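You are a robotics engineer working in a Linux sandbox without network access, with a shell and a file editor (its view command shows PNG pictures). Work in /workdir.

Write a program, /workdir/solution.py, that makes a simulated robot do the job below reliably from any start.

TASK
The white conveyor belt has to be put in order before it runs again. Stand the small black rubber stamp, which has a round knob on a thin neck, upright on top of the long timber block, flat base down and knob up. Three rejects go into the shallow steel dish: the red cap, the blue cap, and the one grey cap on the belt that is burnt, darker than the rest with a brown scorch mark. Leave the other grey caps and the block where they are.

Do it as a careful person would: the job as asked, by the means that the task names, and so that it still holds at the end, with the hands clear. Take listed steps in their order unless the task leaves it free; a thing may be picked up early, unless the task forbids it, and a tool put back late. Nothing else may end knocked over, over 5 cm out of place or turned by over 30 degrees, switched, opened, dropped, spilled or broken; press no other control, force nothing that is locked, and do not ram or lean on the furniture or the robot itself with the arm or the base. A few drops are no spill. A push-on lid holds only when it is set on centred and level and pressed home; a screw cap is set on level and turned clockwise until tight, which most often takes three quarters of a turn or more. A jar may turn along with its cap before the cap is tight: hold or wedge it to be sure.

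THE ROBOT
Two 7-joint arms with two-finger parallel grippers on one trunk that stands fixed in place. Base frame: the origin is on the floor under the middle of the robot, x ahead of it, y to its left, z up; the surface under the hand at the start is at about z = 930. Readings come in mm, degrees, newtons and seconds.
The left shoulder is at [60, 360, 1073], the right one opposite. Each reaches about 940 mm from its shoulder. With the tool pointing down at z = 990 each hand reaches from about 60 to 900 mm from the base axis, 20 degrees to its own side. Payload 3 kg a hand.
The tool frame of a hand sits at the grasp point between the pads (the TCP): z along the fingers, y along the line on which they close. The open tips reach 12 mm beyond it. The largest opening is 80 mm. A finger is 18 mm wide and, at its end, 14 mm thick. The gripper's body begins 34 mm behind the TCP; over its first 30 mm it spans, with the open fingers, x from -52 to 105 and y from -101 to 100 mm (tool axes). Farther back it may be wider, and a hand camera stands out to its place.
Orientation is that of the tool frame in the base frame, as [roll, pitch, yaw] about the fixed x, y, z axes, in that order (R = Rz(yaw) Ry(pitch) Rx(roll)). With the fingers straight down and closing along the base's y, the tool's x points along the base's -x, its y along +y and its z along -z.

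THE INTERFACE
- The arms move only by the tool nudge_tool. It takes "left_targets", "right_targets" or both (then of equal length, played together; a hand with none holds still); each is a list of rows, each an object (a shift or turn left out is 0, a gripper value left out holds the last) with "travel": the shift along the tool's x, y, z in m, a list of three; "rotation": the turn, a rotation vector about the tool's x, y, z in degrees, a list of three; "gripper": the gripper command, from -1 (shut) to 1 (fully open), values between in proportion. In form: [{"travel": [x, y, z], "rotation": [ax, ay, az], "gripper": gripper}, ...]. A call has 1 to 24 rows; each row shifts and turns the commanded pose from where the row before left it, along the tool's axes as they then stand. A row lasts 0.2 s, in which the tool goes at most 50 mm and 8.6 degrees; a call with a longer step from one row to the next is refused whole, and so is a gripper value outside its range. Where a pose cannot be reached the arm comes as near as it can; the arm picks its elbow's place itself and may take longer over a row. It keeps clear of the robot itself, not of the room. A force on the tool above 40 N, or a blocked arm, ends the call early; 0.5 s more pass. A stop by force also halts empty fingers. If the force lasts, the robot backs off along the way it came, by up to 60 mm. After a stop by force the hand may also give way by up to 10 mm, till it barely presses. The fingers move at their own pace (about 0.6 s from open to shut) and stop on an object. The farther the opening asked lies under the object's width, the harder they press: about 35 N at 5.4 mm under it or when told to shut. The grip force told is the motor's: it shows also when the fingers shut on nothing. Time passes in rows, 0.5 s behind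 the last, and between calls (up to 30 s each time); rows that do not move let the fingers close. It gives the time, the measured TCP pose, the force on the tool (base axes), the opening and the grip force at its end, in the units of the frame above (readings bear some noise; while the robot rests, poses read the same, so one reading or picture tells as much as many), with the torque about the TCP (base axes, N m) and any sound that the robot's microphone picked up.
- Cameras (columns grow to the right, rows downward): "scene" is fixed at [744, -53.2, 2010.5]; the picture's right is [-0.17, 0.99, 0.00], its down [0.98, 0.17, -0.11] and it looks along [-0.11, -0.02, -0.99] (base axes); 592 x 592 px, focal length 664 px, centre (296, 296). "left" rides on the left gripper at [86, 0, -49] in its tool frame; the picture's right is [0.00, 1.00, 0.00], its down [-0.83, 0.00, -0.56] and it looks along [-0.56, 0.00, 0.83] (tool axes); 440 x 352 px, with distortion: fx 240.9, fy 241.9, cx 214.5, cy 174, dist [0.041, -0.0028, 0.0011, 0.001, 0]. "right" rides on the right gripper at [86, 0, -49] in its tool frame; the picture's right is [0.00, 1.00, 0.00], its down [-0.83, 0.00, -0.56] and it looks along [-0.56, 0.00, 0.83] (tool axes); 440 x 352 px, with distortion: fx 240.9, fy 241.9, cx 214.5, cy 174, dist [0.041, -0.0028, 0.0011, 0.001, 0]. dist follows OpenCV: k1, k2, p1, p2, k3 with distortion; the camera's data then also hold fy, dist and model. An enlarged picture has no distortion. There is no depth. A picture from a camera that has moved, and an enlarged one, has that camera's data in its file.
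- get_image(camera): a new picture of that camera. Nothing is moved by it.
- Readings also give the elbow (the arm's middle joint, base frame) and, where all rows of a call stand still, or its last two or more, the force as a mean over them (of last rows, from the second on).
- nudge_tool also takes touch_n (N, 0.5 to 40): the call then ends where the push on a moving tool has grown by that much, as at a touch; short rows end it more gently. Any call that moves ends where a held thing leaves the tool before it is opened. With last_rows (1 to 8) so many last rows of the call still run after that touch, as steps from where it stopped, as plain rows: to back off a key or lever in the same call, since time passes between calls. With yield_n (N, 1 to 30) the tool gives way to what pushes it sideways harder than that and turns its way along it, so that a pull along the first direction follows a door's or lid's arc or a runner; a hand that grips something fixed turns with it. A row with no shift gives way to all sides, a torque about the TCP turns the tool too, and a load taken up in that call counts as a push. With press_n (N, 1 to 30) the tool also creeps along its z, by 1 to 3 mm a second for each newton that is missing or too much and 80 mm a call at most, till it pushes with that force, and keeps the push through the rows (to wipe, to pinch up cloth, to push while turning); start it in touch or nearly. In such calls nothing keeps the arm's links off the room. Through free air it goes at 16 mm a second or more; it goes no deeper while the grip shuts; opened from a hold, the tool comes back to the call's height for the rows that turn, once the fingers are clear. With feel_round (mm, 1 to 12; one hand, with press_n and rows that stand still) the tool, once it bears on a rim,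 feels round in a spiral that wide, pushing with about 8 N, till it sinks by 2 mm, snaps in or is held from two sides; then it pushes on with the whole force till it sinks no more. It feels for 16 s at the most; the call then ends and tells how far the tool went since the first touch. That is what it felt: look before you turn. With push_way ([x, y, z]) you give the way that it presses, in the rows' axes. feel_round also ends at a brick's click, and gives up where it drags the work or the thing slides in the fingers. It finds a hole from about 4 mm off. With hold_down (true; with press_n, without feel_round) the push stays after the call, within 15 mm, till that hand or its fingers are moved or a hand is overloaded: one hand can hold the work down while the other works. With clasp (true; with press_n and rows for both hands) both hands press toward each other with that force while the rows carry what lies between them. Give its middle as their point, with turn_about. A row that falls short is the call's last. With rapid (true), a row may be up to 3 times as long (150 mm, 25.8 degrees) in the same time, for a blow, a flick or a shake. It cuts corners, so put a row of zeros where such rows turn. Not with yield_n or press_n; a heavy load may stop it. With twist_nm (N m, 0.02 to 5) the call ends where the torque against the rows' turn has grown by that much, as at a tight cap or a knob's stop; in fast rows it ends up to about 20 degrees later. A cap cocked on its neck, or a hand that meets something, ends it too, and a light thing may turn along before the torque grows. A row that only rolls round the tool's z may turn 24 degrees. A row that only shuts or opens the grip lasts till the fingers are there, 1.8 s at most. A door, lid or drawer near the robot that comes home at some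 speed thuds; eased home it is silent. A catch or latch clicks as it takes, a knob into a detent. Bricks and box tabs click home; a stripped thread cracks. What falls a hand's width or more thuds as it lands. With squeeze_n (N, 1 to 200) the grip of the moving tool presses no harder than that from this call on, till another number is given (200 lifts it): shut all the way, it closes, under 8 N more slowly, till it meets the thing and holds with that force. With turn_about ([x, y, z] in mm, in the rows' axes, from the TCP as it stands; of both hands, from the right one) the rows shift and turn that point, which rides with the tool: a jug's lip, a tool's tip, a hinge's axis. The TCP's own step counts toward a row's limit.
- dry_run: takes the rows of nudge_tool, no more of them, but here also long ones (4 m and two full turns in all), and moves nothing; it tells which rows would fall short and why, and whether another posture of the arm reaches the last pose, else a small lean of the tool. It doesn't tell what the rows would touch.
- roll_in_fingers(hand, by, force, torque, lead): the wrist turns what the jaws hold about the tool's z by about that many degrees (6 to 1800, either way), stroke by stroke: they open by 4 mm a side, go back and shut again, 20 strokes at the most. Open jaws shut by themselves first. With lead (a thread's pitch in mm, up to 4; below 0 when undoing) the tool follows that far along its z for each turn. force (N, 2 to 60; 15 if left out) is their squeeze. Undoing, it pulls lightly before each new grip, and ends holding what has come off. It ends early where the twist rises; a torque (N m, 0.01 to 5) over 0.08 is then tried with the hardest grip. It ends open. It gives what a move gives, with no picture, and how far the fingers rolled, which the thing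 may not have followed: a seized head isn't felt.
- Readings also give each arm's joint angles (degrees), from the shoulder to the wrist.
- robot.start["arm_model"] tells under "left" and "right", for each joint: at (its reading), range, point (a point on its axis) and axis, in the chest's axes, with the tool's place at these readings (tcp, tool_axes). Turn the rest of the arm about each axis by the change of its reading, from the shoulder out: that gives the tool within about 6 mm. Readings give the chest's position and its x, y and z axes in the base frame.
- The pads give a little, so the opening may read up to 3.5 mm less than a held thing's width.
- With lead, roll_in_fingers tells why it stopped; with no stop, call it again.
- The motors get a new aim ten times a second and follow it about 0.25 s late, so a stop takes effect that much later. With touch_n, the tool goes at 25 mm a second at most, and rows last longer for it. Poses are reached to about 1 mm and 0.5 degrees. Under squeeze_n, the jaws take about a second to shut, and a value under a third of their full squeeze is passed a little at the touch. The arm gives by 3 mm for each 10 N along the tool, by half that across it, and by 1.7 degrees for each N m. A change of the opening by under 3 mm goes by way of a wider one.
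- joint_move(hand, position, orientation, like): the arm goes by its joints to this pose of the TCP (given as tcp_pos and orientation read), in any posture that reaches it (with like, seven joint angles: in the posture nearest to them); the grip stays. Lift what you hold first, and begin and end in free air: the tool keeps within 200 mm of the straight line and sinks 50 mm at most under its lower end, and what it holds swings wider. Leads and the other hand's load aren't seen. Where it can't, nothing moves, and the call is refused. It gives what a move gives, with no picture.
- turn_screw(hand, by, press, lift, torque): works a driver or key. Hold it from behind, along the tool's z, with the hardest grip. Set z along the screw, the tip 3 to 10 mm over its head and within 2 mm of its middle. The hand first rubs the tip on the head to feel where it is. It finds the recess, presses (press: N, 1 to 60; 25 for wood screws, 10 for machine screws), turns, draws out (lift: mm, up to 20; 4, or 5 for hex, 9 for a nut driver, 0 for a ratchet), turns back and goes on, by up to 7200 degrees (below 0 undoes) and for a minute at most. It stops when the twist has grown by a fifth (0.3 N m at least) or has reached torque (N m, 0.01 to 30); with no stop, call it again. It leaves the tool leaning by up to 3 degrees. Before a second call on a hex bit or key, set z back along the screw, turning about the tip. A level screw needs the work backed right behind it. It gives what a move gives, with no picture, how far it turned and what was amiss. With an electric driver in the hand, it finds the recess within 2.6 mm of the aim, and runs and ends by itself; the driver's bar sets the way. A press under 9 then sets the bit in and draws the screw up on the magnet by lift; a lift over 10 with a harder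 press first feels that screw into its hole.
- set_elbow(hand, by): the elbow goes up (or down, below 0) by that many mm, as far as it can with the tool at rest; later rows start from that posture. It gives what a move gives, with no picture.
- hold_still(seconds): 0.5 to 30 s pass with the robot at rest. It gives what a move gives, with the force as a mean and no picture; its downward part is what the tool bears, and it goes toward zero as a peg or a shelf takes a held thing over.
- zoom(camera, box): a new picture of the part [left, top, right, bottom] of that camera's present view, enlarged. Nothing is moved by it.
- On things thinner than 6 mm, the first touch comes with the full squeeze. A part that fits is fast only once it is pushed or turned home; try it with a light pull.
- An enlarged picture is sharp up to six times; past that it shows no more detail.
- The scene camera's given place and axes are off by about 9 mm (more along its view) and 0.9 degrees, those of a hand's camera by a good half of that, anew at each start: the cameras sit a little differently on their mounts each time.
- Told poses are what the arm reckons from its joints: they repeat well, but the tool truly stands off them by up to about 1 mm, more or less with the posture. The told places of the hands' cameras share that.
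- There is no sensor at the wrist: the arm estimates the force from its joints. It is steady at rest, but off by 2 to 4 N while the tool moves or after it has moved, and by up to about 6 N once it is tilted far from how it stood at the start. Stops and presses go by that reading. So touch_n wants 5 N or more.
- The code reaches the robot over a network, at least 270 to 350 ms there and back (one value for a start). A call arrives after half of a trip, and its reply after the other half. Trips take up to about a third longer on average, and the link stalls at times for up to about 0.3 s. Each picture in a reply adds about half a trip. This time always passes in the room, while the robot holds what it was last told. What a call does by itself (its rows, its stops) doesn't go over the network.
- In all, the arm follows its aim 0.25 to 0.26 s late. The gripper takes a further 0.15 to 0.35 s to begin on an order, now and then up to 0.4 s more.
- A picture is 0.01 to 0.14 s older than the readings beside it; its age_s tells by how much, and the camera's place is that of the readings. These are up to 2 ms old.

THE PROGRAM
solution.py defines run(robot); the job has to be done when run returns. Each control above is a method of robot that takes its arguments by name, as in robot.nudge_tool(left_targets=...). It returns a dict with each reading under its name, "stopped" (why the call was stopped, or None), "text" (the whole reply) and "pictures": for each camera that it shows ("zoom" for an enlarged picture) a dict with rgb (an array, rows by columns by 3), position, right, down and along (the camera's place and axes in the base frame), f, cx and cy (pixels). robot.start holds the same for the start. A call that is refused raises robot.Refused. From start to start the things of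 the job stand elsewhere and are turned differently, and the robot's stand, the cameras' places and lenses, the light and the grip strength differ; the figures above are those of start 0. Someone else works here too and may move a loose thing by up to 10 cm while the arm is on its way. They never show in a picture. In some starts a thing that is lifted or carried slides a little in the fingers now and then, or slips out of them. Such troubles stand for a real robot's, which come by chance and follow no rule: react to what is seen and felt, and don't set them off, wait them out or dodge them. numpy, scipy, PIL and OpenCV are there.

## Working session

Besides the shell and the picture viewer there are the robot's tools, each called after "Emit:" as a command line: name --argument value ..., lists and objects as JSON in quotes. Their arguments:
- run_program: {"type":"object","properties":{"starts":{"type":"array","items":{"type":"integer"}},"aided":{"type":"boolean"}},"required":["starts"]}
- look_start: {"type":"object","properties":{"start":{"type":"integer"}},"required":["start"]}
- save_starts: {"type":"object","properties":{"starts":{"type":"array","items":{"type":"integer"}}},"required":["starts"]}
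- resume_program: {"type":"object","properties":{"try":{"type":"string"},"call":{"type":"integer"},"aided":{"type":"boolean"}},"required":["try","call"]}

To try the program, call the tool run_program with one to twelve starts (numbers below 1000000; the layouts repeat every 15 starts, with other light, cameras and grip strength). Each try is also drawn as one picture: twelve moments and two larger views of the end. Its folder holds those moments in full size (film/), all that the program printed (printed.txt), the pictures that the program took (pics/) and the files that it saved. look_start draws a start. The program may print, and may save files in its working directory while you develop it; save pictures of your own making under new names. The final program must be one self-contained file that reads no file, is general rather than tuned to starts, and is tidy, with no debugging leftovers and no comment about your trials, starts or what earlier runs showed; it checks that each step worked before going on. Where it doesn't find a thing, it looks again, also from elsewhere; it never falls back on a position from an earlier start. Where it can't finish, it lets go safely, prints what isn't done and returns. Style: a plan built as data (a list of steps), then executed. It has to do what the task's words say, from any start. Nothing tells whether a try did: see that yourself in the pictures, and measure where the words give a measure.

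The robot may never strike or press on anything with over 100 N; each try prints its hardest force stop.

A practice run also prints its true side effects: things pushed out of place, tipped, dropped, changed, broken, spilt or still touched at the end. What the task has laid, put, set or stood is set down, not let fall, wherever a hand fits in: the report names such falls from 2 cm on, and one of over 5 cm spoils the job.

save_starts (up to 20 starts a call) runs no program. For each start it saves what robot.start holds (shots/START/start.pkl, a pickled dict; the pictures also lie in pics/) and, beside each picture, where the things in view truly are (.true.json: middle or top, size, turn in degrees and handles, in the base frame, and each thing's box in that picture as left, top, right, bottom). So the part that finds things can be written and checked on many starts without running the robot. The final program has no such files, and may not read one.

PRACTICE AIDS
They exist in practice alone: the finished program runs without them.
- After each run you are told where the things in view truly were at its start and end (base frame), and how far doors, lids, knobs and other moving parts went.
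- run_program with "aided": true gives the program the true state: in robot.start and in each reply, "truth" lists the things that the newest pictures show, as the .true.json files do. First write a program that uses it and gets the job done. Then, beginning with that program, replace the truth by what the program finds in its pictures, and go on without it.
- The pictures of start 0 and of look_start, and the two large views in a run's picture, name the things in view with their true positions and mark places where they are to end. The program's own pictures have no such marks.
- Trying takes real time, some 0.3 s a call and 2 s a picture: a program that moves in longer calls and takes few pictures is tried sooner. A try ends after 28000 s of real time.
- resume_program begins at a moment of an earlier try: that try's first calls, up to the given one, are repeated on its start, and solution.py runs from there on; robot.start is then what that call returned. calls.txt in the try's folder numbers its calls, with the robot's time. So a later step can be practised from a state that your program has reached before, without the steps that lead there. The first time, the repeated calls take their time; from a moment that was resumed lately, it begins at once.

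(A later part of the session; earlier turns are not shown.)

```bash
cd /workdir/dev; cat p5_plan.py p6_rake.py
```

```text
from p4_rig import *


# ---------------------------------------------------------------- planning

HOVER, LIFT, FLOOR_GAP, PAD_END = 70.0, 30.0, 2.5, 12.0
OPENINGS = {"stamp": 42.0, "cap": 54.0, "dish": 30.0}
RELEASE_OPENINGS = {"stamp": 44.0, "cap": 48.0, "dish": 24.0}
HANDY_SPOT = np.array([570.0, 0.0, BELT_Z])
CAMERA_PLACE, CAMERA_SLANT = np.array([86.0, 0.0, -49.0]), 34.2


def lack(value, least, plenty):
    """A cost: none from plenty on, 1 at least, and endless under that."""
    return np.where(value < least, np.inf, (np.maximum(plenty - value, 0) / (plenty - least)) ** 2)


def hand_pose(place, heading, lean):
    """A hand that points down and leans toward the heading, which is also the way that its camera looks."""
    return shift(place) @ turn(Z, heading) @ turn(Y, -np.asarray(lean, float)) @ turn(Y, 180)


def backed(poses, distance=HOVER):
    return poses @ shift(-distance * Z)


def lifted(poses, height=LIFT):
    return shift(height * Z) @ poses


def skin_balls(shape):
    return balls(np.vstack(SHAPES[shape]))


@dataclass
class Move:
    """How one hand takes a thing and where it lets go of it."""
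    hand: str
    goal: str
    grasp: np.ndarray
    release: np.ndarray
    cost: float


class Planner:
    def __init__(self, arms, world):
        self.arms, self.world = arms, world

    def strain(self, hand, poses, costs, opening, held=None):
        """Add to the costs how tight each pose is for the hand and the arm; also gives the postures."""
        arm, clearance = self.arms[hand], self.world.clearance
        joints = np.zeros((len(poses), 7))
        slack = np.min([arm.slack(stage) for stage in (poses, backed(poses), lifted(poses))], axis=0)
        costs = costs + 2 * lack(slack, 3, 40)
        fingers = finger_balls(opening)
        tests = (lambda at: 3 * lack(clearance(carry(at, fingers), [held], floor_slack=30), 1.5, 14),
                 lambda at: 3 * lack(clearance(carry(at, HAND_BALLS), [held]), 3, 22),
                 lambda at: lack(clearance(carry(backed(at, HOVER / 2), np.vstack([HAND_BALLS, fingers])), [held]), 3, 10))
        for test in tests:
            alive = np.isfinite(costs)
            if alive.any():
                costs[alive] += test(poses[alive])
        alive = np.isfinite(costs)
        if alive.any():
            joints[alive], more = self.postures(hand, poses[alive])
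            costs[alive] += more
        return costs, joints

    def postures(self, hand, poses):
        """The arm's postures for tool poses, and how tight each is for its joints and links."""
        arm = self.arms[hand]
        joints, reached = arm.solve(poses)
        links = arm.link_balls(joints)
        return joints, (np.where(reached, 0, np.inf) + lack(arm.freedom(joints), 6, 30)
                        + lack(self.world.clearance(links, guard=RAIL_HEIGHT), 0, 30)
                        + lack(self.world.clearance(links[:, 3:]), -20, 30).clip(max=1) * 2)

    def grasps(self, thing):
        """Tool poses that take hold of a thing, their costs, and a label that is the same for like holds."""
        if thing.shape == "stamp":
            spin, lean, flip = grid(np.arange(0, 360, 5), np.arange(-48, 79, 6), [0, 180])
            poses = thing.pose @ shift(KNOB_HEIGHT * Z) @ turn(Z, spin) @ turn(Y, 90 + lean) @ turn(Z, flip)
            costs = 6 * poses[:, 2, 1] ** 2 + lack(-poses[:, 2, 2], 0.15, 0.5) + ((lean - 22) / 50) ** 2
            labels = lean + flip
        else:
            heading, labels = grid(np.arange(0, 360, 10), np.arange(-42, 43, 7))
            poses, costs = hand_pose(np.tile(thing.place, (len(heading), 1)), heading, labels), (labels / 30) ** 2
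        wide = OPENINGS[thing.shape] / 2 + 14
        tips = apply(poses, corners((-9, -wide, PAD_END), (9, wide, PAD_END)))
        rise = np.maximum(thing.floor + FLOOR_GAP - tips[..., 2].min(axis=1), 0)
        upward = poses[:, 2, :3] * [1, 0, 1]
        offset = upward * (rise / np.maximum((upward ** 2).sum(axis=1), 1e-3))[:, None]
        return poses @ shift(offset), costs + 2 * lack(PAD_END + offset[:, 2], 3, 9), labels

    def holds(self, name):
        """The feasible holds on a thing as (cost, hand, tool pose, posture), the best first."""
        thing = self.world.things[name]
        poses, costs, labels = self.grasps(thing)
        options = []
        for hand in HANDS:
            totals, joints = self.strain(hand, poses, costs, OPENINGS[thing.shape], name)
            bests = {np.where(labels == label, totals, np.inf).argmin() for label in np.unique(labels)}
            options += [(totals[best], hand, poses[best], joints[best]) for best in bests if np.isfinite(totals[best])]
        return sorted(options, key=lambda option: option[0])

    def spots_on_block(self):
        """Upright poses along the block's top, dearer where an arm still has to pass for a cap."""
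        along, yaw = grid(np.arange(-90, 91, 30), np.arange(0, 360, 10))
        poses = self.world.things["block"].pose @ shift(np.outer(along, X) + BLOCK_SIZE[2] * Z) @ turn(Z, yaw)
        costs = (along / 100) ** 2 + 1.5 * np.sin(np.radians(yaw)) ** 2
        for name in set(REJECTS) & set(self.world.things):
            for _, hand, grasp, joints in self.holds(name)[:1]:
                arm = np.vstack([self.arms[hand].link_balls(joints[None])[0], carry(grasp, HAND_BALLS)])
                room = (stamp_distance(apply(np.linalg.inv(poses), arm[:, :3])) - arm[:, 3]).min(axis=1)
                costs += 4 * lack(room, -50, 60).clip(max=1)
        return poses, costs

    def spots_in_dish(self, name):
        """Three places side by side, none toward the belt's nearest edge; failing those, any other or on top."""
        world, dish = self.world, self.world.things["dish"].place
        edge = (180, 270, 0, 90)[np.argmin(np.r_[dish[:2] - world.low, world.high - dish[:2]])]
        places = np.vstack([ring(32, 0, 12), ring(20, 0, 6), ring(20, CAP_HEIGHT, 6)])
        places = apply(shift([*dish[:2], DISH_FLOOR]) @ turn(Z, edge + 60), places)
        costs = np.r_[3.0 * (np.arange(12) % 4 > 0), np.full(6, 4.0), np.full(6, 12.0)]
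        for other in set(REJECTS) & set(world.things) - {name}:
            costs[:18] += lack(np.linalg.norm((places[:18] - world.things[other].place)[:, :2], axis=1), 2 * CAP_RADIUS, 50)
        spot, yaw = grid(np.arange(len(places)), np.arange(0, 360, 20))
        return shift(places[spot.astype(int)]) @ turn(Z, yaw), costs[spot.astype(int)]

    def spots_on_belt(self, name):
        """Free places that both hands reach with ease."""
        offsets = np.column_stack(grid(np.arange(-100, 151, 50), np.arange(-200, 201, 50), [0]))
        room = self.world.clearance(balls(HANDY_SPOT + offsets + 20 * Z)[:, None], [name], floor_slack=999)
        costs = (offsets ** 2).sum(axis=1) / 150 ** 2 + 4 * lack(room, 60, 140)
        best, yaw = grid(np.argsort(costs)[:10], np.arange(0, 360, 20))
        return shift(HANDY_SPOT + offsets[best.astype(int)]) @ turn(Z, yaw), costs[best.astype(int)]

    def rests(self, name, goal):
        """Poses in which a thing may be left at the goal, and their costs."""
        if goal == "block":
            return self.spots_on_block()
        thing = self.world.things[name]
        spots, costs = self.spots_in_dish(name) if goal == "dish" else self.spots_on_belt(name)
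        return spots @ shift(-thing.place * [1, 1, 0] - thing.floor * Z) @ thing.pose, costs

    def release(self, name, rests, hand, hold, joints):
        """The best tool pose for letting go in one of the rests, and its cost; hold is the thing's pose in the tool."""
        poses = rests[0] @ np.linalg.inv(hold)
        costs, postures = self.strain(hand, poses, rests[1], RELEASE_OPENINGS[shape_of(name)], name)
        costs += (np.abs(postures - joints).max(axis=1) / 150) ** 2
        return poses[costs.argmin()], costs.min()

    def move(self, name, goal):
        """The best way to bring a thing to the goal in one go, or None."""
        rests, best = self.rests(name, goal), None
        for cost, hand, grasp, joints in self.holds(name):
            if best is None or cost + rests[1].min() < best.cost:
                hold = np.linalg.inv(grasp) @ self.world.things[name].pose
                release, more = self.release(name, rests, hand, hold, joints)
                if cost + more < (np.inf if best is None else best.cost):
                    best = Move(hand, goal, grasp, release, cost + more)
        return best

    def raised(self, hand, pose, height):
        """The pose lifted to at least this height, and drawn in as far as the arm's length asks."""
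        arm, rise = self.arms[hand], height - pose[2, 3]
        if rise <= 0:
            return pose
        inward = unit((arm.shoulder - pose[:3, 3]) * [1, 1, 0])
        options = shift(np.outer(np.arange(0, 400, 5), inward) + rise * Z) @ pose
        return options[np.argmax(arm.slack(options) > min(20, arm.slack(pose)))]

    def route(self, hand, start, goal, spheres, skip):
        """The lowest clear way of straight legs from start to goal, or None."""
        wanted = min(20, self.world.clearance(carry(np.array([start, goal]), spheres), skip).min() - 1)
        for height in np.arange(min(start[2, 3], goal[2, 3]), BELT_Z + 400, 25):
            stops = [start, self.raised(hand, start, height), self.raised(hand, goal, height), goal]
            legs = [(a, b) for a, b in zip(stops, stops[1:]) if a is not b]
            way = np.concatenate([between(a, b, 15, 6) for a, b in legs])
            if self.world.clearance(carry(way, spheres), skip).min() > wanted:
                return np.array([b for _, b in legs])
        return None

    def viewpoints(self, place, distance, hands):
        """Hands and poses from which a hand's camera sees a place, each from another side, the best first."""
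        far, slant, heading = grid(distance * np.array([1, 1.3, 1.7]), [10, 25, 40, 55], np.arange(0, 360, 15))
        poses = (hand_pose(np.tile(place, (len(far), 1)), heading, slant - CAMERA_SLANT)
                 @ shift(-CAMERA_PLACE - np.outer(far, turn(Y, -CAMERA_SLANT)[:3, 2])))
        room = self.world.clearance(carry(poses, np.vstack([HAND_BALLS, finger_balls(FULL_OPENING)])))
        costs = (slant / 35) ** 2 + 2 * (far / distance - 1) + lack(room, 30, 60)
        costs[self.world.hidden(place, apply(poses, CAMERA_PLACE[None])[:, 0], 15)] += 10
        totals = np.array([self.strain(hand, poses, costs, FULL_OPENING)[0] for hand in hands])
        while np.isfinite(totals.min()):
            hand, best = np.unravel_index(totals.argmin(), totals.shape)
            yield hands[hand], poses[best]
            totals[:, np.cos(np.radians(heading - heading[best])) > 0.4] = np.inf
from p5_plan import *


# ---------------------------------------------------------------- planning to draw in a stamp that no hand reaches
#
# The empty dish serves as a rake. One hand lifts it by its wall and passes it to the other, which
# takes it edge on, from rim to foot, so that it stands out ahead of the fingers.

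DISH_WALL = shift([DISH_RADIUS - 1, 0, DISH_HEIGHT]) @ turn(Y, DISH_FLARE)
WALL_PINCHES = DISH_WALL @ shift(-9 * Z) @ DOWN @ turn(Z, [90, -90])
EDGE_GRIPS = DISH_WALL @ shift([5, 0, -21.5]) @ turn(Y, -90) @ turn(Z, [90, -90])
EDGE_OPENING, EDGE_WIDTH = 66.0, 44.0
STAMP_CENTRE, EASY_REACH = 26.0, 770.0


def other_hand(hand):
    return HANDS[1 - HANDS.index(hand)]


@dataclass
class Stroke:
    """One straight sweep of the dish over the belt."""
    start: np.ndarray
    way: np.ndarray
    cost: float


@dataclass
class Handover:
    """How the dish gets from its place into the raking hand; the grips are tool poses in the dish's frame."""
    raker: str
    pinch: np.ndarray
    edge: np.ndarray
    meeting: np.ndarray


class RakePlanner(Planner):
    def ways(self):
        """Clear shifts that bring the stamp nearer to a shoulder, the best first, one for each direction."""
        stamp = self.world.things["stamp"]
        heading, length = grid(bearing(self.world.things["block"].pose[:3, 0]) + np.arange(0, 360, 15), np.arange(20, 221, 20))
        shifts = length[:, None] * turn(Z, heading)[:, :3, 0]
        room = self.world.clearance(carry(shift(shifts) @ stamp.pose, skin_balls("stamp")), ("stamp",) + REJECTS[:2], 99)
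        clear = np.logical_and.accumulate((room > min(30, room.max() - 4, 15)).reshape(24, -1), axis=1).ravel()
        knobs = apply(stamp.pose, KNOB_HEIGHT * Z[None]) + np.vstack([np.zeros(3), shifts])
        far = np.min([np.linalg.norm((knobs - arm.shoulder)[:, :2], axis=1) for arm in self.arms.values()], axis=0)
        gain = np.where(clear, far[0] - np.maximum(far[1:], EASY_REACH) - 0.1 * length, 0).reshape(24, -1)
        bests = sorted(zip(gain.max(axis=1), shifts.reshape(24, -1, 3)[np.arange(24), gain.argmax(axis=1)]), key=lambda pair: -pair[0])
        return [way for gained, way in bests if gained > 10]

    def strokes(self, hand, hold, way):
        """Sweeps along the way that begin with the dish just behind the stamp; hold is its pose in the tool."""
        world, arm, stamp = self.world, self.arms[hand], self.world.things["stamp"]
        centre, ahead = apply(stamp.pose, STAMP_CENTRE * Z[None])[0], unit(way)
        across = np.cross(Z, ahead)
        dish = carry(hold, skin_balls("dish"))
        body = np.vstack([HAND_BALLS, finger_balls(EDGE_WIDTH)])[::3]
        stages = shift(np.outer([0, 0.3, 0.6, 1], way + 20 * ahead))[:, None]
        skip = ("stamp", "dish") + REJECTS[:2]

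        def judge(numbers):
            heading, lean, roll, back, aside = np.reshape(numbers, (5, -1))
            poses = hand_pose(np.zeros((len(roll), 3)), bearing(centre - arm.shoulder) + heading, lean) @ turn(Z, roll)
            points = apply(poses, dish[:, :3])
            poses[:, :3, 3] = centre - np.outer(back, ahead) + np.outer(aside, across) - points.mean(axis=1)
            poses[:, 2, 3] = BELT_Z + 4 - points[..., 2].min(axis=1)
            points += poses[:, None, :3, 3]
            forward, sideways = (points - centre) @ ahead, (points - centre) @ across
            blade = (points[..., 2] < BELT_Z + 24) & (forward < 0)
            cover = np.minimum(*(np.where(blade, sign * sideways, -99).max(axis=1) for sign in (1, -1)))
            left, right = (np.where(blade & (np.abs(sideways - at) < 9), forward, -200).max(axis=1) for at in (16, -16))
            margins = ((arm.slack(stages @ poses).min(axis=0), 0, 30),
                       (world.clearance(carry(stages @ poses, dish), skip, 99).min(axis=0), 1, 12),
                       (world.clearance(carry(stages @ poses, body), skip).min(axis=0), 3, 20),
                       (stamp.distance(points).min(axis=1), 2, 10),
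                       (cover, 14, 36), (-np.abs(left - right), -24, -6), (np.minimum(left, right), -75, -55))
            shortfalls = np.array([np.maximum(plenty - value, 0) / (plenty - least) for value, least, plenty in margins])
            return poses, (shortfalls ** 2 + 20 * np.maximum(shortfalls - 0.95, 0)).sum(axis=0), shortfalls.max(axis=0) < 1

        for rolls in ((-90, 90), (90, 270)):
            search = differential_evolution(lambda numbers: judge(numbers)[1], [(-50, 50), (30, 85), rolls, (-40, 100), (-50, 50)],
                                            vectorized=True, updating="deferred", popsize=12, maxiter=110, seed=0, polish=False)
            poses, costs, sound = judge(search.x)
            costs += self.postures(hand, poses)[1]
            print('stroke', rolls, search.x.round(), costs, sound, arm.slack(poses))
            if sound[0] and np.isfinite(costs[0]):
                yield Stroke(poses[0], way + 20 * ahead, costs[0])

    def stroke(self, hand, hold):
        """The next sweep of the dish, or None."""
        for way in self.ways()[:3]:
            strokes = list(self.strokes(hand, hold, way))
            if strokes:
                return min(strokes, key=lambda stroke: stroke.cost)
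        return None

    def raking(self):
        """The handover after which the nearer hand can make the best first sweep, or None."""
        raker = min(HANDS, key=lambda hand: np.linalg.norm(self.world.things["stamp"].place - self.arms[hand].shoulder))
        options = [(stroke.cost, edge) for edge in EDGE_GRIPS for stroke in [self.stroke(raker, np.linalg.inv(edge))] if stroke]
        return self.handover(raker, min(options, key=lambda option: option[0])[1]) if options else None

    def swung_up(self, hand, pose, height):
        """The pose raised by turning the whole arm about its shoulder, which keeps it as much in reach."""
        shoulder = self.arms[hand].shoulder
        away = pose[:3, 3] - shoulder
        return shift(shoulder) @ turn(np.cross(away, Z), np.degrees(height / np.linalg.norm(away))) @ shift(-shoulder) @ pose

    def handover(self, raker, edge):
        """How the other hand brings the dish to the raking hand, or None."""
        giver, dish = other_hand(raker), self.world.things["dish"]
        angle, side = grid(np.arange(0, 360, 15), [0, 1])
        pinches = turn(Z, angle) @ WALL_PINCHES[side.astype(int)]
        costs, lifting = self.strain(giver, dish.pose @ pinches, np.zeros(len(angle)), OPENINGS["dish"], "dish")
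        x, y, z, yaw, tilt = grid([520, 620], [-120, 0], [170, 230], np.arange(0, 360, 30), [0, 25, 50])
        frames = shift(np.column_stack([x, y, BELT_Z + z])) @ turn(Z, yaw) @ turn(Y, tilt)
        taking = self.strain(raker, frames @ turn(Z, 180) @ edge, (z / 250) ** 2 + (tilt / 70) ** 2, EDGE_OPENING, "dish")[0]
        taking += lack(self.world.clearance(carry(frames, skin_balls("dish")), ["dish"]), 20, 50)
        options = []
        for pinch, wall_pinch in enumerate(WALL_PINCHES):
            giving, joints = self.strain(giver, frames @ wall_pinch, taking, OPENINGS["dish"], "dish")
            totals = (np.where(side == pinch, costs, np.inf)[:, None] + giving
                      + (np.abs(lifting[:, None] - joints).max(axis=2) / 120) ** 2)
            lift, meet = np.unravel_index(totals.argmin(), totals.shape)
            plan = Handover(raker, pinches[lift], turn(Z, angle[lift] + 180) @ edge, frames[meet] @ turn(Z, -angle[lift]))
            print('handover', totals.min(), angle[lift], pinch, x[meet], y[meet], z[meet], yaw[meet], tilt[meet])
            options.append((totals.min(), plan))
        cost, plan = min(options, key=lambda option: option[0])
        return plan if np.isfinite(cost) else None
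```

```bash
cd /workdir/dev; cat p7_job.py build.py hook.py
```

```text
from p6_rake import *


# ---------------------------------------------------------------- doing the job

SAFE_HEIGHT = 1210.0
PARK = ((330, 540, 1320), 0, 0)
LOOKOUTS = (((660, 20, 1210), 60, -8), ((560, 130, 1270), -10, -10), ((700, 190, 1250), -90, -10),
            ((800, 90, 1250), -175, -30), ((520, 420, 1230), 170, -20))
WIDTHS = {"stamp": (22.0, 35.0), "cap": (15.0, 44.0), "dish": (-1.0, 12.0)}
LANDMARKS = ("block", "stamp", "red cap", "blue cap")
LEAST_SCORCH = 20.0
ATTEMPTS = 8


def mirrored(hand, place, heading, lean):
    side = 1.0 if hand == "left" else -1.0
    return hand_pose(np.multiply(place, [1, side, 1]), side * heading, lean)


def apart(a, b):
    return np.linalg.norm(a.place - b.place)


class Worker:
    def __init__(self, robot):
        self.rig, self.world = Rig(robot), World()
        self.planner = RakePlanner(self.rig.arms, self.world)
        self.held = {}
        self.mislaid = set()

    # ---- getting about

    def travel(self, hand, goal, onward=()):
        """Bring the hand to the goal: low and straight where that is clear, else by the joints from high up."""
        rig, planner = self.rig, self.planner
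        for other in HANDS:
            if other != hand and other not in self.held:
                self.park(other)
        start = rig.pose(hand)
        name, hold = self.held.get(hand, (None, None))
        distance, angle = gap(start, goal)
        if name or (distance < 160 and angle < 50):
            spheres = [HAND_BALLS, finger_balls(rig.opening(hand))] + ([carry(hold, skin_balls(shape_of(name)))] if name else [])
            route = planner.route(hand, start, goal, np.vstack(spheres), [name])
            if route is not None and rig.reaches(hand, np.array([*route, *onward])):
                for stop in route:
                    rig.glide(hand, stop, CARRY_PACE if name else FREE_PACE)
                return
        self.swing(hand, goal)

    def swing(self, hand, goal):
        rig, arm = self.rig, self.rig.arms[hand]
        posture = arm.solve(goal[None])[0]
        for height in SAFE_HEIGHT + np.array([0, 110]) + 110 * (self.held.get(hand, [None])[0] == "dish"):
            if rig.pose(hand)[2, 3] < height - 10:
                rig.glide(hand, self.planner.raised(hand, rig.pose(hand), height))
            above = self.planner.raised(hand, goal, height)
            if rig.swing(hand, above, arm.solve(above[None], posture)[0][0]):
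                if above is not goal:
                    rig.glide(hand, goal)
                return
        raise Mishap(f"the {hand} arm finds no way to its goal")

    def park(self, hand):
        if gap(self.rig.pose(hand), mirrored(hand, *PARK))[0] > 20:
            self.swing(hand, mirrored(hand, *PARK))

    # ---- looking

    def overviews(self):
        """Pictures of the whole belt: from the scene camera, then from each hand at its lookouts."""
        hands = [hand for hand in HANDS if hand not in self.held]
        for hand in hands:
            self.park(hand)
        yield self.rig.look("scene")
        for hand, lookout in product(hands, LOOKOUTS):
            try:
                self.travel(hand, mirrored(hand, *lookout))
            except Mishap:
                continue
            yield self.rig.look(hand)

    def close_ups(self, place, distance=230.0):
        """Pictures of one place, each from another side."""
        for hand, pose in self.planner.viewpoints(place, distance, [hand for hand in HANDS if hand not in self.held]):
            self.travel(hand, pose)
            yield self.rig.look(hand)

    def survey(self):
        """Find the things and the belt's edges, and learn how the cameras sit."""
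        world, sightings = self.world, []
        views = list(self.overviews())
        for name in LANDMARKS:
            found = [(view, thing) for view in views for thing in view.find(name, world)[:1]]
            if found:
                best = max((thing for _, thing in found),
                           key=lambda one: one.quality + sum(two.quality for _, two in found if apart(one, two) < 20))
                world.things[name] = best
                sightings += [(view, name, thing) for view, thing in found
                              if apart(thing, best) < (70 if view.camera == "scene" else 30)]
        if not sightings:
            raise Mishap("nothing is seen on the belt")
        self.rig.mounts, poses = calibrate(sightings, world.things, self.rig.mounts)
        for name, pose in poses.items():
            world.things[name].pose = pose
        for view in views:
            view.set_mount(self.rig.mounts[view.camera])
            view.mask_robot()
        dishes = [dish for view in views for dish in view.find_dish(world)]
        if dishes:
            world.things["dish"] = max(dishes, key=lambda dish: dish.quality)
        world.low, world.high = belt_edges(views, world)
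        world.greys = grey_caps(views, world)

    def pick_out_burnt_cap(self):
        """Look closely at the grey caps, the darkest first, till one shows the scorch mark."""
        world = self.world
        for hand in HANDS:
            self.park(hand)
        scene = self.rig.look("scene")
        doubtful = list(world.greys)
        for cap in world.greys:
            if any(cap is other for other in doubtful) and scene.sees(cap.place + ring(25, 0, 8), world).all():
                close = self.rig.enlarge(scene, cap.place, 170)
                doubtful = [other for other in doubtful if not close.sees(other.place + ring(25, 0, 8), world).all()]
                if self.spot("burnt cap", close):
                    return
        for cap in doubtful + world.greys:
            view = next(self.close_ups(cap.place), None)
            if view and self.spot("burnt cap", self.rig.enlarge(view, cap.place, 120)):
                return
        raise Mishap("no grey cap shows a scorch mark")

    def spot(self, name, view):
        """Take a thing's place from a picture, if the picture shows it."""
        world = self.world
        if name == "dish":
            found = [dish for dish in view.find_dish(world) if dish.quality > 0.35]
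        elif name == "burnt cap":
            found = view.find("grey cap", world)
            scorched = sorted((cap for cap in found if view.scorch(cap) > LEAST_SCORCH), key=view.scorch, reverse=True)
            strays = [cap for cap in found if all(apart(cap, grey) > 25 for grey in world.greys)]
            known = [cap for cap in strays if name in self.mislaid or (name in world.things and apart(cap, world.things[name]) < 20)]
            found = scorched or known
            if found:
                world.greys = [grey for grey in world.greys if apart(grey, found[0]) > 20]
        else:
            found = view.find(name, world)
        if found:
            world.things[name] = found[0]
            self.mislaid.discard(name)
        return bool(found)

    def search(self, name):
        """Look for a thing where it was last known, then all over the belt."""
        last = self.world.things.get(name)
        views = chain(islice(self.close_ups(last.place, 300.0), 2) if last else [], self.overviews())
        if not any(self.spot(name, view) for view in views):
            raise Mishap(f"the {name} is not found")

    # ---- handling

    def take(self, name, move):
        """Grip and lift a thing. Tells False, with nothing touched, where it lies otherwise than planned for."""
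        rig, hand, planned = self.rig, move.hand, self.world.things[name]
        rig.grip(hand, OPENINGS[planned.shape])
        self.travel(hand, backed(move.grasp), [move.grasp])
        if not self.spot(name, rig.look(hand)):
            self.search(name)
            return False
        seen = self.world.things[name]
        if seen.rest != planned.rest or max(gap(seen.pose, planned.pose)) > 10:
            return False
        grasp = seen.pose @ np.linalg.inv(planned.pose) @ move.grasp
        rig.glide(hand, backed(grasp, 30))
        rig.glide(hand, grasp, (5.0, 4.0), touch_n=10)
        width = rig.grip(hand, 0)
        print('gripped', name, width, gap(rig.pose(hand), grasp))
        least, most = WIDTHS[seen.shape]
        if not least < width < most:
            raise Mishap(f"the fingers shut to {width:.0f} mm on the {name}")
        hold = np.linalg.inv(rig.pose(hand)) @ seen.pose
        self.held[hand] = name, hold
        rig.glide(hand, lifted(grasp), (8.0, 4.0))
        self.check_hold(hand)
        return True

    def check_hold(self, hand):
        name = self.held[hand][0]
        if self.rig.opening(hand) < WIDTHS[shape_of(name)][0] - 10:
            raise Mishap(f"the {name} has slipped from the fingers")

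    def deliver(self, hand, goal):
        """Carry the held thing to the goal, set it down there and draw the hand back."""
        rig, planner = self.rig, self.planner
        name, hold = self.held[hand]
        for _ in range(3):
            release, cost = planner.release(name, planner.rests(name, goal), hand, hold, rig.joints(hand))
            if not np.isfinite(cost):
                raise Mishap(f"there is no way to leave the {name} at the {goal}")
            if goal == "belt":
                break
            self.travel(hand, planner.raised(hand, release, release[2, 3] + 90), [lifted(release), release])
            self.check_hold(hand)
            before = self.world.things[goal]
            if not self.spot(goal, rig.look(hand)):
                print('goal not seen')
                break
            print('goal moved', gap(before.pose, self.world.things[goal].pose))
            if apart(before, self.world.things[goal]) < 5:
                self.world.things[goal] = before
                break
        self.travel(hand, lifted(release), [release])
        self.set_down(hand, release)

    def set_down(self, hand, release):
        rig = self.rig
        name, hold = self.held[hand]
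        rig.glide(hand, lifted(release, 12), (6.0, 4.0), touch_n=8)
        self.check_hold(hand)
        touched = rig.feel(hand, lifted(release, -8), FINE_PACE, touch_n=5)
        print('set down', name, touched, rig.pose(hand)[:3, 3] - release[:3, 3], rig.reading[hand + '_contact_force'], rig.opening(hand))
        self.check_hold(hand)
        rig.grip(hand, RELEASE_OPENINGS[shape_of(name)])
        del self.held[hand]
        self.world.things[name].pose = release @ hold
        rig.glide(hand, backed(release, 30), (8.0, 4.0))
        rig.glide(hand, backed(release))

    def recover(self):
        """After a mishap: put down what a hand still holds, and bring low hands up."""
        rig = self.rig
        for hand in HANDS:
            if hand in self.held:
                name, hold = self.held[hand]
                try:
                    self.check_hold(hand)
                    self.deliver(hand, "belt")
                except Mishap:
                    self.held.pop(hand, None)
                    self.world.things[name].pose[:2, 3] = rig.pose(hand)[:2, 3]
                    self.mislaid.add(name)
            if rig.pose(hand)[2, 3] < SAFE_HEIGHT - 100:
                rig.grip(hand, max(rig.opening(hand), 48))
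                rig.feel(hand, backed(rig.pose(hand), 50), CARRY_PACE)

    def arrived(self, name, goal):
        thing = self.world.things[name]
        if goal == "dish":
            return self.world.in_dish(thing.place)
        return thing.rest == "standing" and thing.floor == BLOCK_TOP

    def bring(self, name, goal):
        """One try at bringing a thing to its goal, by way of the belt if need be; tells whether it is there."""
        for needed in (name, goal):
            if needed not in self.world.things or needed in self.mislaid:
                self.search(needed)
        if not self.arrived(name, goal):
            move = self.planner.move(name, goal) or self.planner.move(name, "belt")
            if move is None and name == "stamp":
                return self.rake()
            if move is None:
                raise Mishap(f"no hand can take hold of the {name}")
            print('move', name, move.hand, move.goal, move.cost)
            if self.take(name, move):
                self.deliver(move.hand, move.goal)
                if not self.spot(name, self.rig.look(move.hand)):
                    self.search(name)
        return self.arrived(name, goal)

    # ---- raking

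    def rake(self):
        """Draw the stamp within reach with the empty dish, and put the dish back."""
        rig, planner = self.rig, self.planner
        plan = planner.raking()
        if plan is None:
            raise Mishap("the stamp lies out of reach, even for the dish as a rake")
        giver, home = other_hand(plan.raker), self.world.things["dish"].pose
        if not self.take("dish", Move(giver, "belt", home @ plan.pinch, None, 0.0)):
            return False
        home = self.world.things["dish"].pose
        self.pass_dish(giver, plan.meeting, plan.edge, EDGE_OPENING)
        for _ in range(6):
            stroke = planner.stroke(plan.raker, self.held[plan.raker][1])
            if stroke is None:
                break
            self.sweep(plan.raker, stroke)
            self.search("stamp")
            print('stamp now', self.world.things["stamp"].pose[:3, 3], bearing(self.world.things["stamp"].pose[:3, 2]))
            if any(cost < 3 for cost, *_ in planner.holds("stamp")):
                break
        self.pass_dish(plan.raker, plan.meeting, plan.pinch, OPENINGS["dish"])
        release = home @ np.linalg.inv(self.held[giver][1])
        self.travel(giver, lifted(release), [release])
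        self.set_down(giver, release)
        return False

    def pass_dish(self, giver, meeting, grip, opening):
        rig, taker = self.rig, other_hand(giver)
        self.travel(giver, meeting @ np.linalg.inv(self.held[giver][1]))
        meeting = rig.pose(giver) @ self.held[giver][1]
        rig.grip(taker, opening)
        self.travel(taker, backed(meeting @ grip, 110), [meeting @ grip])
        rig.look(taker); rig.look('scene')
        rig.glide(taker, backed(meeting @ grip, 30))
        rig.glide(taker, meeting @ grip, (5.0, 4.0), touch_n=10)
        width = rig.grip(taker, 0)
        print('passed', width, rig.reading[taker + '_contact_force'], rig.reading[giver + '_contact_force'], rig.opening(giver))
        self.held[taker] = "dish", np.linalg.inv(rig.pose(taker)) @ meeting
        rig.grip(giver, rig.opening(giver) + 24)
        del self.held[giver]
        rig.glide(giver, backed(rig.pose(giver), 40), (8.0, 4.0))
        rig.glide(giver, backed(rig.pose(giver), 70))
        rig.look(giver)
        print('after', rig.opening(taker), rig.reading[taker + '_contact_force'], rig.reading[taker + '_torque'])

    def sweep(self, hand, stroke):
        rig, planner = self.rig, self.planner
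        self.travel(hand, planner.swung_up(hand, stroke.start, 120), [stroke.start])
        rig.look('scene')
        rig.glide(hand, planner.swung_up(hand, stroke.start, 50), CARRY_PACE)
        rig.glide(hand, stroke.start, (5.0, 4.0), touch_n=8)
        print('dipped', gap(rig.pose(hand), stroke.start), rig.joints(hand), rig.reading[hand + '_contact_force'], rig.reading[hand + '_torque'])
        rig.look('scene')
        end = shift(stroke.way) @ stroke.start
        print('swept', rig.feel(hand, end, (5.0, 4.0), touch_n=12), gap(rig.pose(hand), end), rig.opening(hand))
        rig.look('scene')
        rig.glide(hand, shift(-8 * unit(stroke.way)) @ rig.pose(hand), (5.0, 4.0))
        rig.glide(hand, planner.swung_up(hand, rig.pose(hand), 120), CARRY_PACE)
        self.travel(hand, shift(np.array([560, 420 * rig.arms[hand].side, 1230]) - rig.pose(hand)[:3, 3]) @ rig.pose(hand))

    def stow(self):
        for hand in HANDS:
            self.park(hand)


@dataclass
class Step:
    what: str
    action: object
    arguments: tuple = ()


PLAN = [
    Step("survey the belt", Worker.survey),
    Step("pick out the burnt cap", Worker.pick_out_burnt_cap),
    Step("stand the stamp on the block", Worker.bring, ("stamp", "block")),
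    Step("put the red cap into the dish", Worker.bring, ("red cap", "dish")),
    Step("put the blue cap into the dish", Worker.bring, ("blue cap", "dish")),
    Step("put the burnt cap into the dish", Worker.bring, ("burnt cap", "dish")),
    Step("draw the hands clear", Worker.stow),
]


def execute(worker, step):
    for _ in range(ATTEMPTS):
        try:
            if step.action(worker, *step.arguments) is not False:
                return True
        except Mishap as mishap:
            print(f"{step.what}: {mishap}")
            worker.recover()
    return False


def run(robot):
    worker = Worker(robot)
    undone = [step.what for step in PLAN if not execute(worker, step)]
    print("Not done: " + "; ".join(undone) if undone else "All done.")
import re,sys,glob
parts=sorted(glob.glob('/workdir/dev/p[0-9]_*.py'))
text=''.join(re.sub(r'^from p\d_\w+ import \*\n','',open(p).read()) for p in parts)
if len(sys.argv)>1: text+='\n\n'+open(sys.argv[1]).read()
open('/workdir/solution.py','w').write(text); compile(text,'s','exec'); print(len(text.splitlines()),'lines')
import pickle, time as _time
_run = run
class _Spy:
    def __init__(self, robot): self.r = robot; self.start = robot.start; self.Refused = robot.Refused; self.n = 0; self.truth = robot.start.get('truth')
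    def __getattr__(self, name):
        def call(**kw):
            try: out = getattr(self.r, name)(**kw)
            except self.r.Refused as e:
                print('   [refused]', name, str(e)[:260]); raise
            self.n += 1
            if out.get('truth') and out.get('pictures'): self.truth = out['truth']
            if name == 'dry_run' and 'fall short' in out['text']: print('   [dry]', out['text'][:300].replace('\n', ' '))
            return out
        return call
_look = Rig.look
_views = []
def _spy_look(self, *a, **k):
    v = _look(self, *a, **k)
    rgb, colour, framed = v.rgb, v.colour, v.framed
    c = View.__new__(View); c.__dict__.update(v.__dict__); c.rgb = None; c.colour = colour.astype(np.float16); c.framed = framed.astype(np.float16)
    W = _W[0].world
    pickle.dump(dict(view=c.__dict__, n=self.robot.n, things={n: t.__dict__ for n, t in W.things.items()}, greys=[g.__dict__ for g in W.greys], low=W.low, high=W.high, held=_W[0].held, poses={h: self.pose(h) for h in HANDS}, truth=self.robot.truth), open('view%03d.pkl' % self.robot.n, 'wb'))
    return v
Rig.look = _spy_look
_W = [None]
_init = Worker.__init__
def _spy_init(self, robot): _W[0] = self; _init(self, robot)
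Worker.__init__ = _spy_init
def run(robot):
    np.set_printoptions(precision=1, suppress=True); t0 = _time.time()
    _run(_Spy(robot)); print('real %.0f s' % (_time.time() - t0))
```

```bash
cd /workdir; ls; ls runs shots | head -80; cat dev/ptest.py dev/replay.py dev/util.py dev/mont.py; cat /tmp/only.py; ls shots/1 shots/1/pics
```

```text
dev
pics
runs
shots
solution.py
start0
runs:
002_start10
004_start13
005_start0
006_start4
007_start0
007_start1
007_start2
007_start3
007_start4
007_start5
007_start6
007_start7
008_start5
009_start5
010_start0
010_start3
011_start0
011_start5

shots:
0
1
10
1000
1006
1010
11
12
13
14
15
16
17
18
19
2
20
21
22
23
24
25
26
27
28
29
3
4
5
50005
6
7
8
9
999985
from study import *
from p5_plan import *
from rake_study import things as bs
def true_world(i):
    t=truth(i); W=World(); Tb,Ts=bs(i)
    W.things['block']=Thing('block',Tb); W.things['stamp']=Thing('stamp',Ts,'lying')
    s=start(i); p=s['pictures']['scene']; rgb=np.asarray(p['rgb']).astype(float)
    for x in t:
        c=np.array(x['centre'])
        if x['name']=='steel parts dish': W.things['dish']=Thing('dish',shift([c[0],c[1],930]))
        elif x['name']=='burnt cap': W.things['burnt cap']=Thing('cap',shift([c[0],c[1],941.3]))
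        elif x['name']=='moulded cap':
            th=Thing('cap',shift([c[0],c[1],941.3]))
            if x['tilt']==0 and c[2]<945: W.things['blue cap' if 'red cap' in W.things else 'red cap']=th
            else: W.greys.append(th)
    b=W.things['burnt cap'].place[:2]
    W.low,W.high=b+[-392,-525],b+[508,790]
    return W
def desc(T): return '%s tilt %.0f'%(np.round(T[:3,3]),np.degrees(np.arccos(np.clip(-T[2,2],-1,1))))+' camz %.2f roll %.0f'%(T[2,0],np.degrees(np.arcsin(T[2,1])))
if __name__=='__main__':
  for i in map(int,sys.argv[1:]):
    try: W=true_world(i)
    except KeyError as e: print(i,'missing',e); continue
    P=Planner({h:Arm(h,start(i)) for h in HANDS},W)
    for name,goal in (('stamp','block'),('red cap','dish'),('blue cap','dish'),('burnt cap','dish')):
        if name not in W.things or goal not in W.things: print(i,name,'not in truth'); continue
        for k in range(3):
            t0=time.time(); m=P.move(name,goal) or P.move(name,'belt')
            if m is None: print(i,name,'NO PLAN %.1fs'%(time.time()-t0)); break
            print(i,name,m.hand,m.goal,'cost %.1f'%m.cost,desc(m.grasp),'->',desc(m.release),'%.1fs'%(time.time()-t0),flush=True)
            th=W.things[name]; th.pose=m.release@np.linalg.inv(m.grasp)@th.pose
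            if m.goal==goal: break
import sys; sys.path.insert(0,'/workdir/dev')
import pickle,glob,time
from p7_job import *
np.set_printoptions(precision=1,suppress=True,linewidth=200)
def load(f):
    d=pickle.load(open(f,'rb')); v=View.__new__(View); v.__dict__.update(d['view']); v.colour=v.colour.astype(np.float32); v.framed=v.framed.astype(np.float32)
    W=World(); W.things={n:Thing(**t) for n,t in d['things'].items()}; W.greys=[Thing(**g) for g in d['greys']]; W.low,W.high=d['low'],d['high']
    return v,W,d
def picture(v,things=(),k=1):
    im=np.clip(v.colour[:,:,::-1]*215,0,255).astype(np.uint8).copy(); im[~v.free]=im[~v.free]//2+np.array([0,0,90],np.uint8)
    im=cv2.resize(im,None,fx=k,fy=k,interpolation=cv2.INTER_CUBIC)
    for th in things:
        for part in SHAPES[th.shape]:
            px=(v.project(apply(th.pose,part))+0.5)*k-0.5; cv2.polylines(im,[cv2.convexHull(np.round(np.clip(px,-5e3,5e3)*8).astype(np.int32))],True,(0,200,0),1,shift=3)
    return im
def sheet(ims,fn='/tmp/d.png',cols=4,h=352):
    ims=[cv2.resize(im,(int(im.shape[1]*h/im.shape[0]),h)) for im in ims]; w=max(im.shape[1] for im in ims)
    ims=[np.pad(im,((0,0),(0,w-im.shape[1]),(0,0))) for im in ims]
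    while len(ims)%cols: ims.append(ims[0]*0)
    cv2.imwrite(fn,np.vstack([np.hstack(ims[k:k+cols]) for k in range(0,len(ims),cols)]))
import numpy as np, cv2, pickle, time, os, sys
from scipy.spatial.transform import Rotation as Rot
def pose(r,h):
    return np.array(r[h+'_tcp_pos']), Rot.from_euler('xyz',r[h+'_orientation'],degrees=True).as_matrix()
def rpy(R): return Rot.from_matrix(R).as_euler('xyz',degrees=True).tolist()
def proj(c,p):
    d=np.array(p,float)-c['position']; z=d@c['along']
    return np.stack([c['cx']+c['f']*(d@c['right'])/z, c['cy']+c.get('fy',c['f'])*(d@c['down'])/z],-1)
def save(n,c,r=None):
    cv2.imwrite(n+'.png',c['rgb'][:,:,::-1]); pickle.dump((c,{k:v for k,v in (r or {}).items() if k!='pictures'}),open(n+'.pkl','wb'))
def frame(z,x):
    z=np.array(z,float); z/=np.linalg.norm(z); x=np.array(x,float); x-=z*(x@z); x/=np.linalg.norm(x)
    return np.column_stack([x,np.cross(z,x),z])
import sys,cv2,numpy as np
out,n,size=sys.argv[1],int(sys.argv[2]),int(sys.argv[3]); a=[]
for f in sys.argv[4:]:
    im=cv2.imread(f); s=size/max(im.shape[:2]); im=cv2.resize(im,None,fx=s,fy=s,interpolation=cv2.INTER_AREA if s<1 else cv2.INTER_CUBIC)
    c=np.zeros((size,size,3),np.uint8); c[:im.shape[0],:im.shape[1]]=im[:size,:size]; cv2.putText(c,f[-26:],(2,12),0,0.4,(0,0,255),1); a.append(c)
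while len(a)%n: a.append(a[0]*0)
cv2.imwrite(out,np.vstack([np.hstack(a[i:i+n]) for i in range(0,len(a),n)]))
PLAN[:] = [PLAN[0], PLAN[2], PLAN[-1]]
ATTEMPTS = 3
shots/1:
pics
start.pkl

shots/1/pics:
000_left.json
000_left.png
000_left.true.json
000_right.json
000_right.png
000_right.true.json
000_scene.json
000_scene.png
000_scene.true.json
```

```bash
cd /workdir/dev; python3 mont.py /tmp/m.png 2 700 ../shots/1/pics/000_scene.png ../shots/5/pics/000_scene.png ../shots/10/pics/000_scene.png ../shots/13/pics/000_scene.png; cat ../shots/5/pics/000_scene.true.json | head -120; cat study.py; sed -n 1,40p rake_study.py
```

```text
{"time_s": 0.0, "things": [{"name": "rubber stamp", "centre": [994.0, 147.0, 945.0], "size": [62.0, 30.0, 78.0], "yaw": 64.0, "tilt": 90, "foot_top_z": [930.0, 960.0], "handles": [[1015.0, 137.0, 945.0]], "box": [251, 502, 302, 546]}, {"name": "tall timber block", "centre": [907.0, 190.0, 975.0], "size": [280.0, 70.0, 90.0], "yaw": 64.0, "tilt": 0, "foot_top_z": [930.0, 1020.0], "box": [271, 415, 388, 592]}, {"name": "moulded cap", "centre": [612.0, -87.0, 941.0], "size": [39.0, 41.0, 22.0], "yaw": 46.0, "tilt": 0, "foot_top_z": [930.0, 953.0], "box": [293, 271, 314, 291]}, {"name": "steel parts dish", "centre": [598.0, -373.0, 951.0], "size": [150.0, 146.0, 42.0], "yaw": 51.0, "tilt": 0, "foot_top_z": [930.0, 972.0], "box": [156, 152, 232, 222]}, {"name": "moulded cap", "centre": [573.0, 50.0, 941.0], "size": [39.0, 41.0, 22.0], "yaw": -70.0, "tilt": 0, "foot_top_z": [930.0, 953.0], "box": [362, 298, 383, 318]}, {"name": "burnt cap", "centre": [817.0, -283.0, 942.0], "size": [39.0, 41.0, 22.0], "yaw": 150.0, "tilt": 23, "foot_top_z": [924.0, 959.0], "box": [146, 291, 166, 311]}]}import sys; sys.path.insert(0,'/workdir/dev')
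import pickle,json,time
from p1_geometry import *
def start(i): return pickle.load(open(f'/workdir/shots/{i}/start.pkl','rb'))
def truth(i): return json.load(open(f'/workdir/shots/{i}/pics/000_scene.true.json'))['things']
def tcp(r,h):
    T=shift(r[h+'_tcp_pos']); T[:3,:3]=Rotation.from_euler('xyz',r[h+'_orientation'],degrees=True).as_matrix(); return T
if __name__=='__main__':
    s=start(0)
    for h in HANDS:
        a=Arm(h,s); print(a.span,a.wrist_aside,a.wrist_behind)
        for i in (1,2,3):
            r=start(i); T=a.forward(np.array([r[h+'_joint angles']]))[0][0]; print(gap(T,tcp(r,h)))
        rng=np.random.default_rng(0); n=1000
        P=shift(np.c_[rng.uniform(450,950,n),a.side*rng.uniform(-50,450,n),rng.uniform(940,1200,n)])@turn(Z,rng.uniform(-60,60,n))@turn(Y,-rng.uniform(-20,80,n))@DOWN@turn(Z,rng.uniform(0,360,n))
        t=time.time(); q,ok=a.solve(P); sl=a.slack(P); print(time.time()-t, ok[sl>5].mean(), ok[(sl>1)&(sl<10)].mean(), ok[sl<-1].mean())
        bad=(~ok)&(sl>5); print(np.round(q[bad][:8]))
from study import *
from scipy.optimize import differential_evolution
def things(i):
    t={th['name']:th for th in truth(i)[::-1]}
    B=t['tall timber block']; S=t['rubber stamp']
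    Tb=shift([*B['centre'][:2],930])@turn(Z,B['yaw'])
    a=unit(np.array(S['handles'][0])-S['centre']); a=unit(np.cross(Z,turn(Z,S['yaw'])[:3,0]))*np.sign(a@np.cross(Z,turn(Z,S['yaw'])[:3,0]))
    Ts=np.eye(4); Ts[:3,2]=a; Ts[:3,1]=Z; Ts[:3,0]=np.cross(Z,a); Ts[:3,3]=np.array(S['centre'])-39*a
    return Tb,Ts
def stamp_dist(p):
    d=box_distance(p,(-31,-15,0),(31,15,20)); h,r=np.array(STAMP_PROFILE).T
    rad=np.hypot(p[...,0],p[...,1])-np.interp(p[...,2],h,r); ax=np.maximum(20-p[...,2],p[...,2]-78)
    return np.minimum(d,np.hypot(np.maximum(rad,0),np.maximum(ax,0))+np.minimum(np.maximum(rad,ax),0))
dish=np.vstack([ring(74,42,72),ring(68.5,21,72),ring(63,0,72),ring(45,0,36),ring(25,0,18)])
def grip(side,delta=4):
    w=unit([11,0,42]); z=np.array([-w[2],0,w[0]]); G=np.eye(4); G[:3,1]=side*w; G[:3,2]=z; G[:3,0]=np.cross(side*w,z); G[:3,3]=np.array([68.5,0,21])-delta*z
    return G
if __name__=='__main__':
  for i in (1,5,10):
    arm=Arm('left',start(i)); Tb,Ts=things(i); a=Ts[:3,2]; b=Tb[:3,0]*np.sign(Tb[0,0]*(Tb[:3,0]@(Tb[:3,3]-arm.shoulder))*Tb[0,0]) if False else Tb[:3,0]*np.sign(Tb[:3,0]@(Tb[:3,3]-arm.shoulder))
    H=np.vstack([HAND_BALLS,finger_balls(43)])
    for side in (1,-1):
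      for need in ('base+knob','knob'):
        Gi=np.linalg.inv(grip(side)); D=apply(Gi,dish); c0=apply(Gi,np.array([[0,0,21.]]))[0]
        def poses(v):
            T=turn(Z,bearing(a)+v[0])@turn(Y,-(90-v[1]))@turn(Y,180)@turn(Z,180)@turn(Z,v[2]+180)
            c=Ts[:3,3]+np.outer(v[3],a)+np.outer(v[4],b)+np.outer(v[5],Z)
            T[:,:3,3]=c-T[:,:3,:3]@c0; return T
        def parts(v):
            T=poses(v); P=apply(T,D); Hh=carry(T,H); Bi=np.linalg.inv(Tb)
            cb=box_distance(apply(Bi,P.reshape(-1,3)),(-140,-35,0),(140,35,90)).reshape(len(T),-1).min(1)
            ch=(box_distance(apply(Bi,Hh[...,:3].reshape(-1,3)),(-140,-35,0),(140,35,90)).reshape(len(T),-1)-H[:,3]).min(1)
            L=apply(np.linalg.inv(Ts),P.reshape(-1,3)).reshape(len(T),-1,3)
            cs=stamp_dist(L).min(1); cz=P[...,2].min(1)-930
            low=lambda lo,hi: np.where((L[...,2]>lo)&(L[...,2]<hi),P[...,2],1100).min(1)
            return arm.slack(T),cb,ch,cs,cz,low(4,20),low(55,72)
        def f(v):
            v=v if v.ndim==2 else v[:,None]
            sl,cb,ch,cs,cz,lb,lk=parts(v)
            pen=sum(np.maximum(m-c,0) for m,c in ((4,cb),(4,ch),(4,cs),(3,cz)))+np.maximum(lk-947,0)+(np.maximum(lb-953,0) if need!='knob' else 0)
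```

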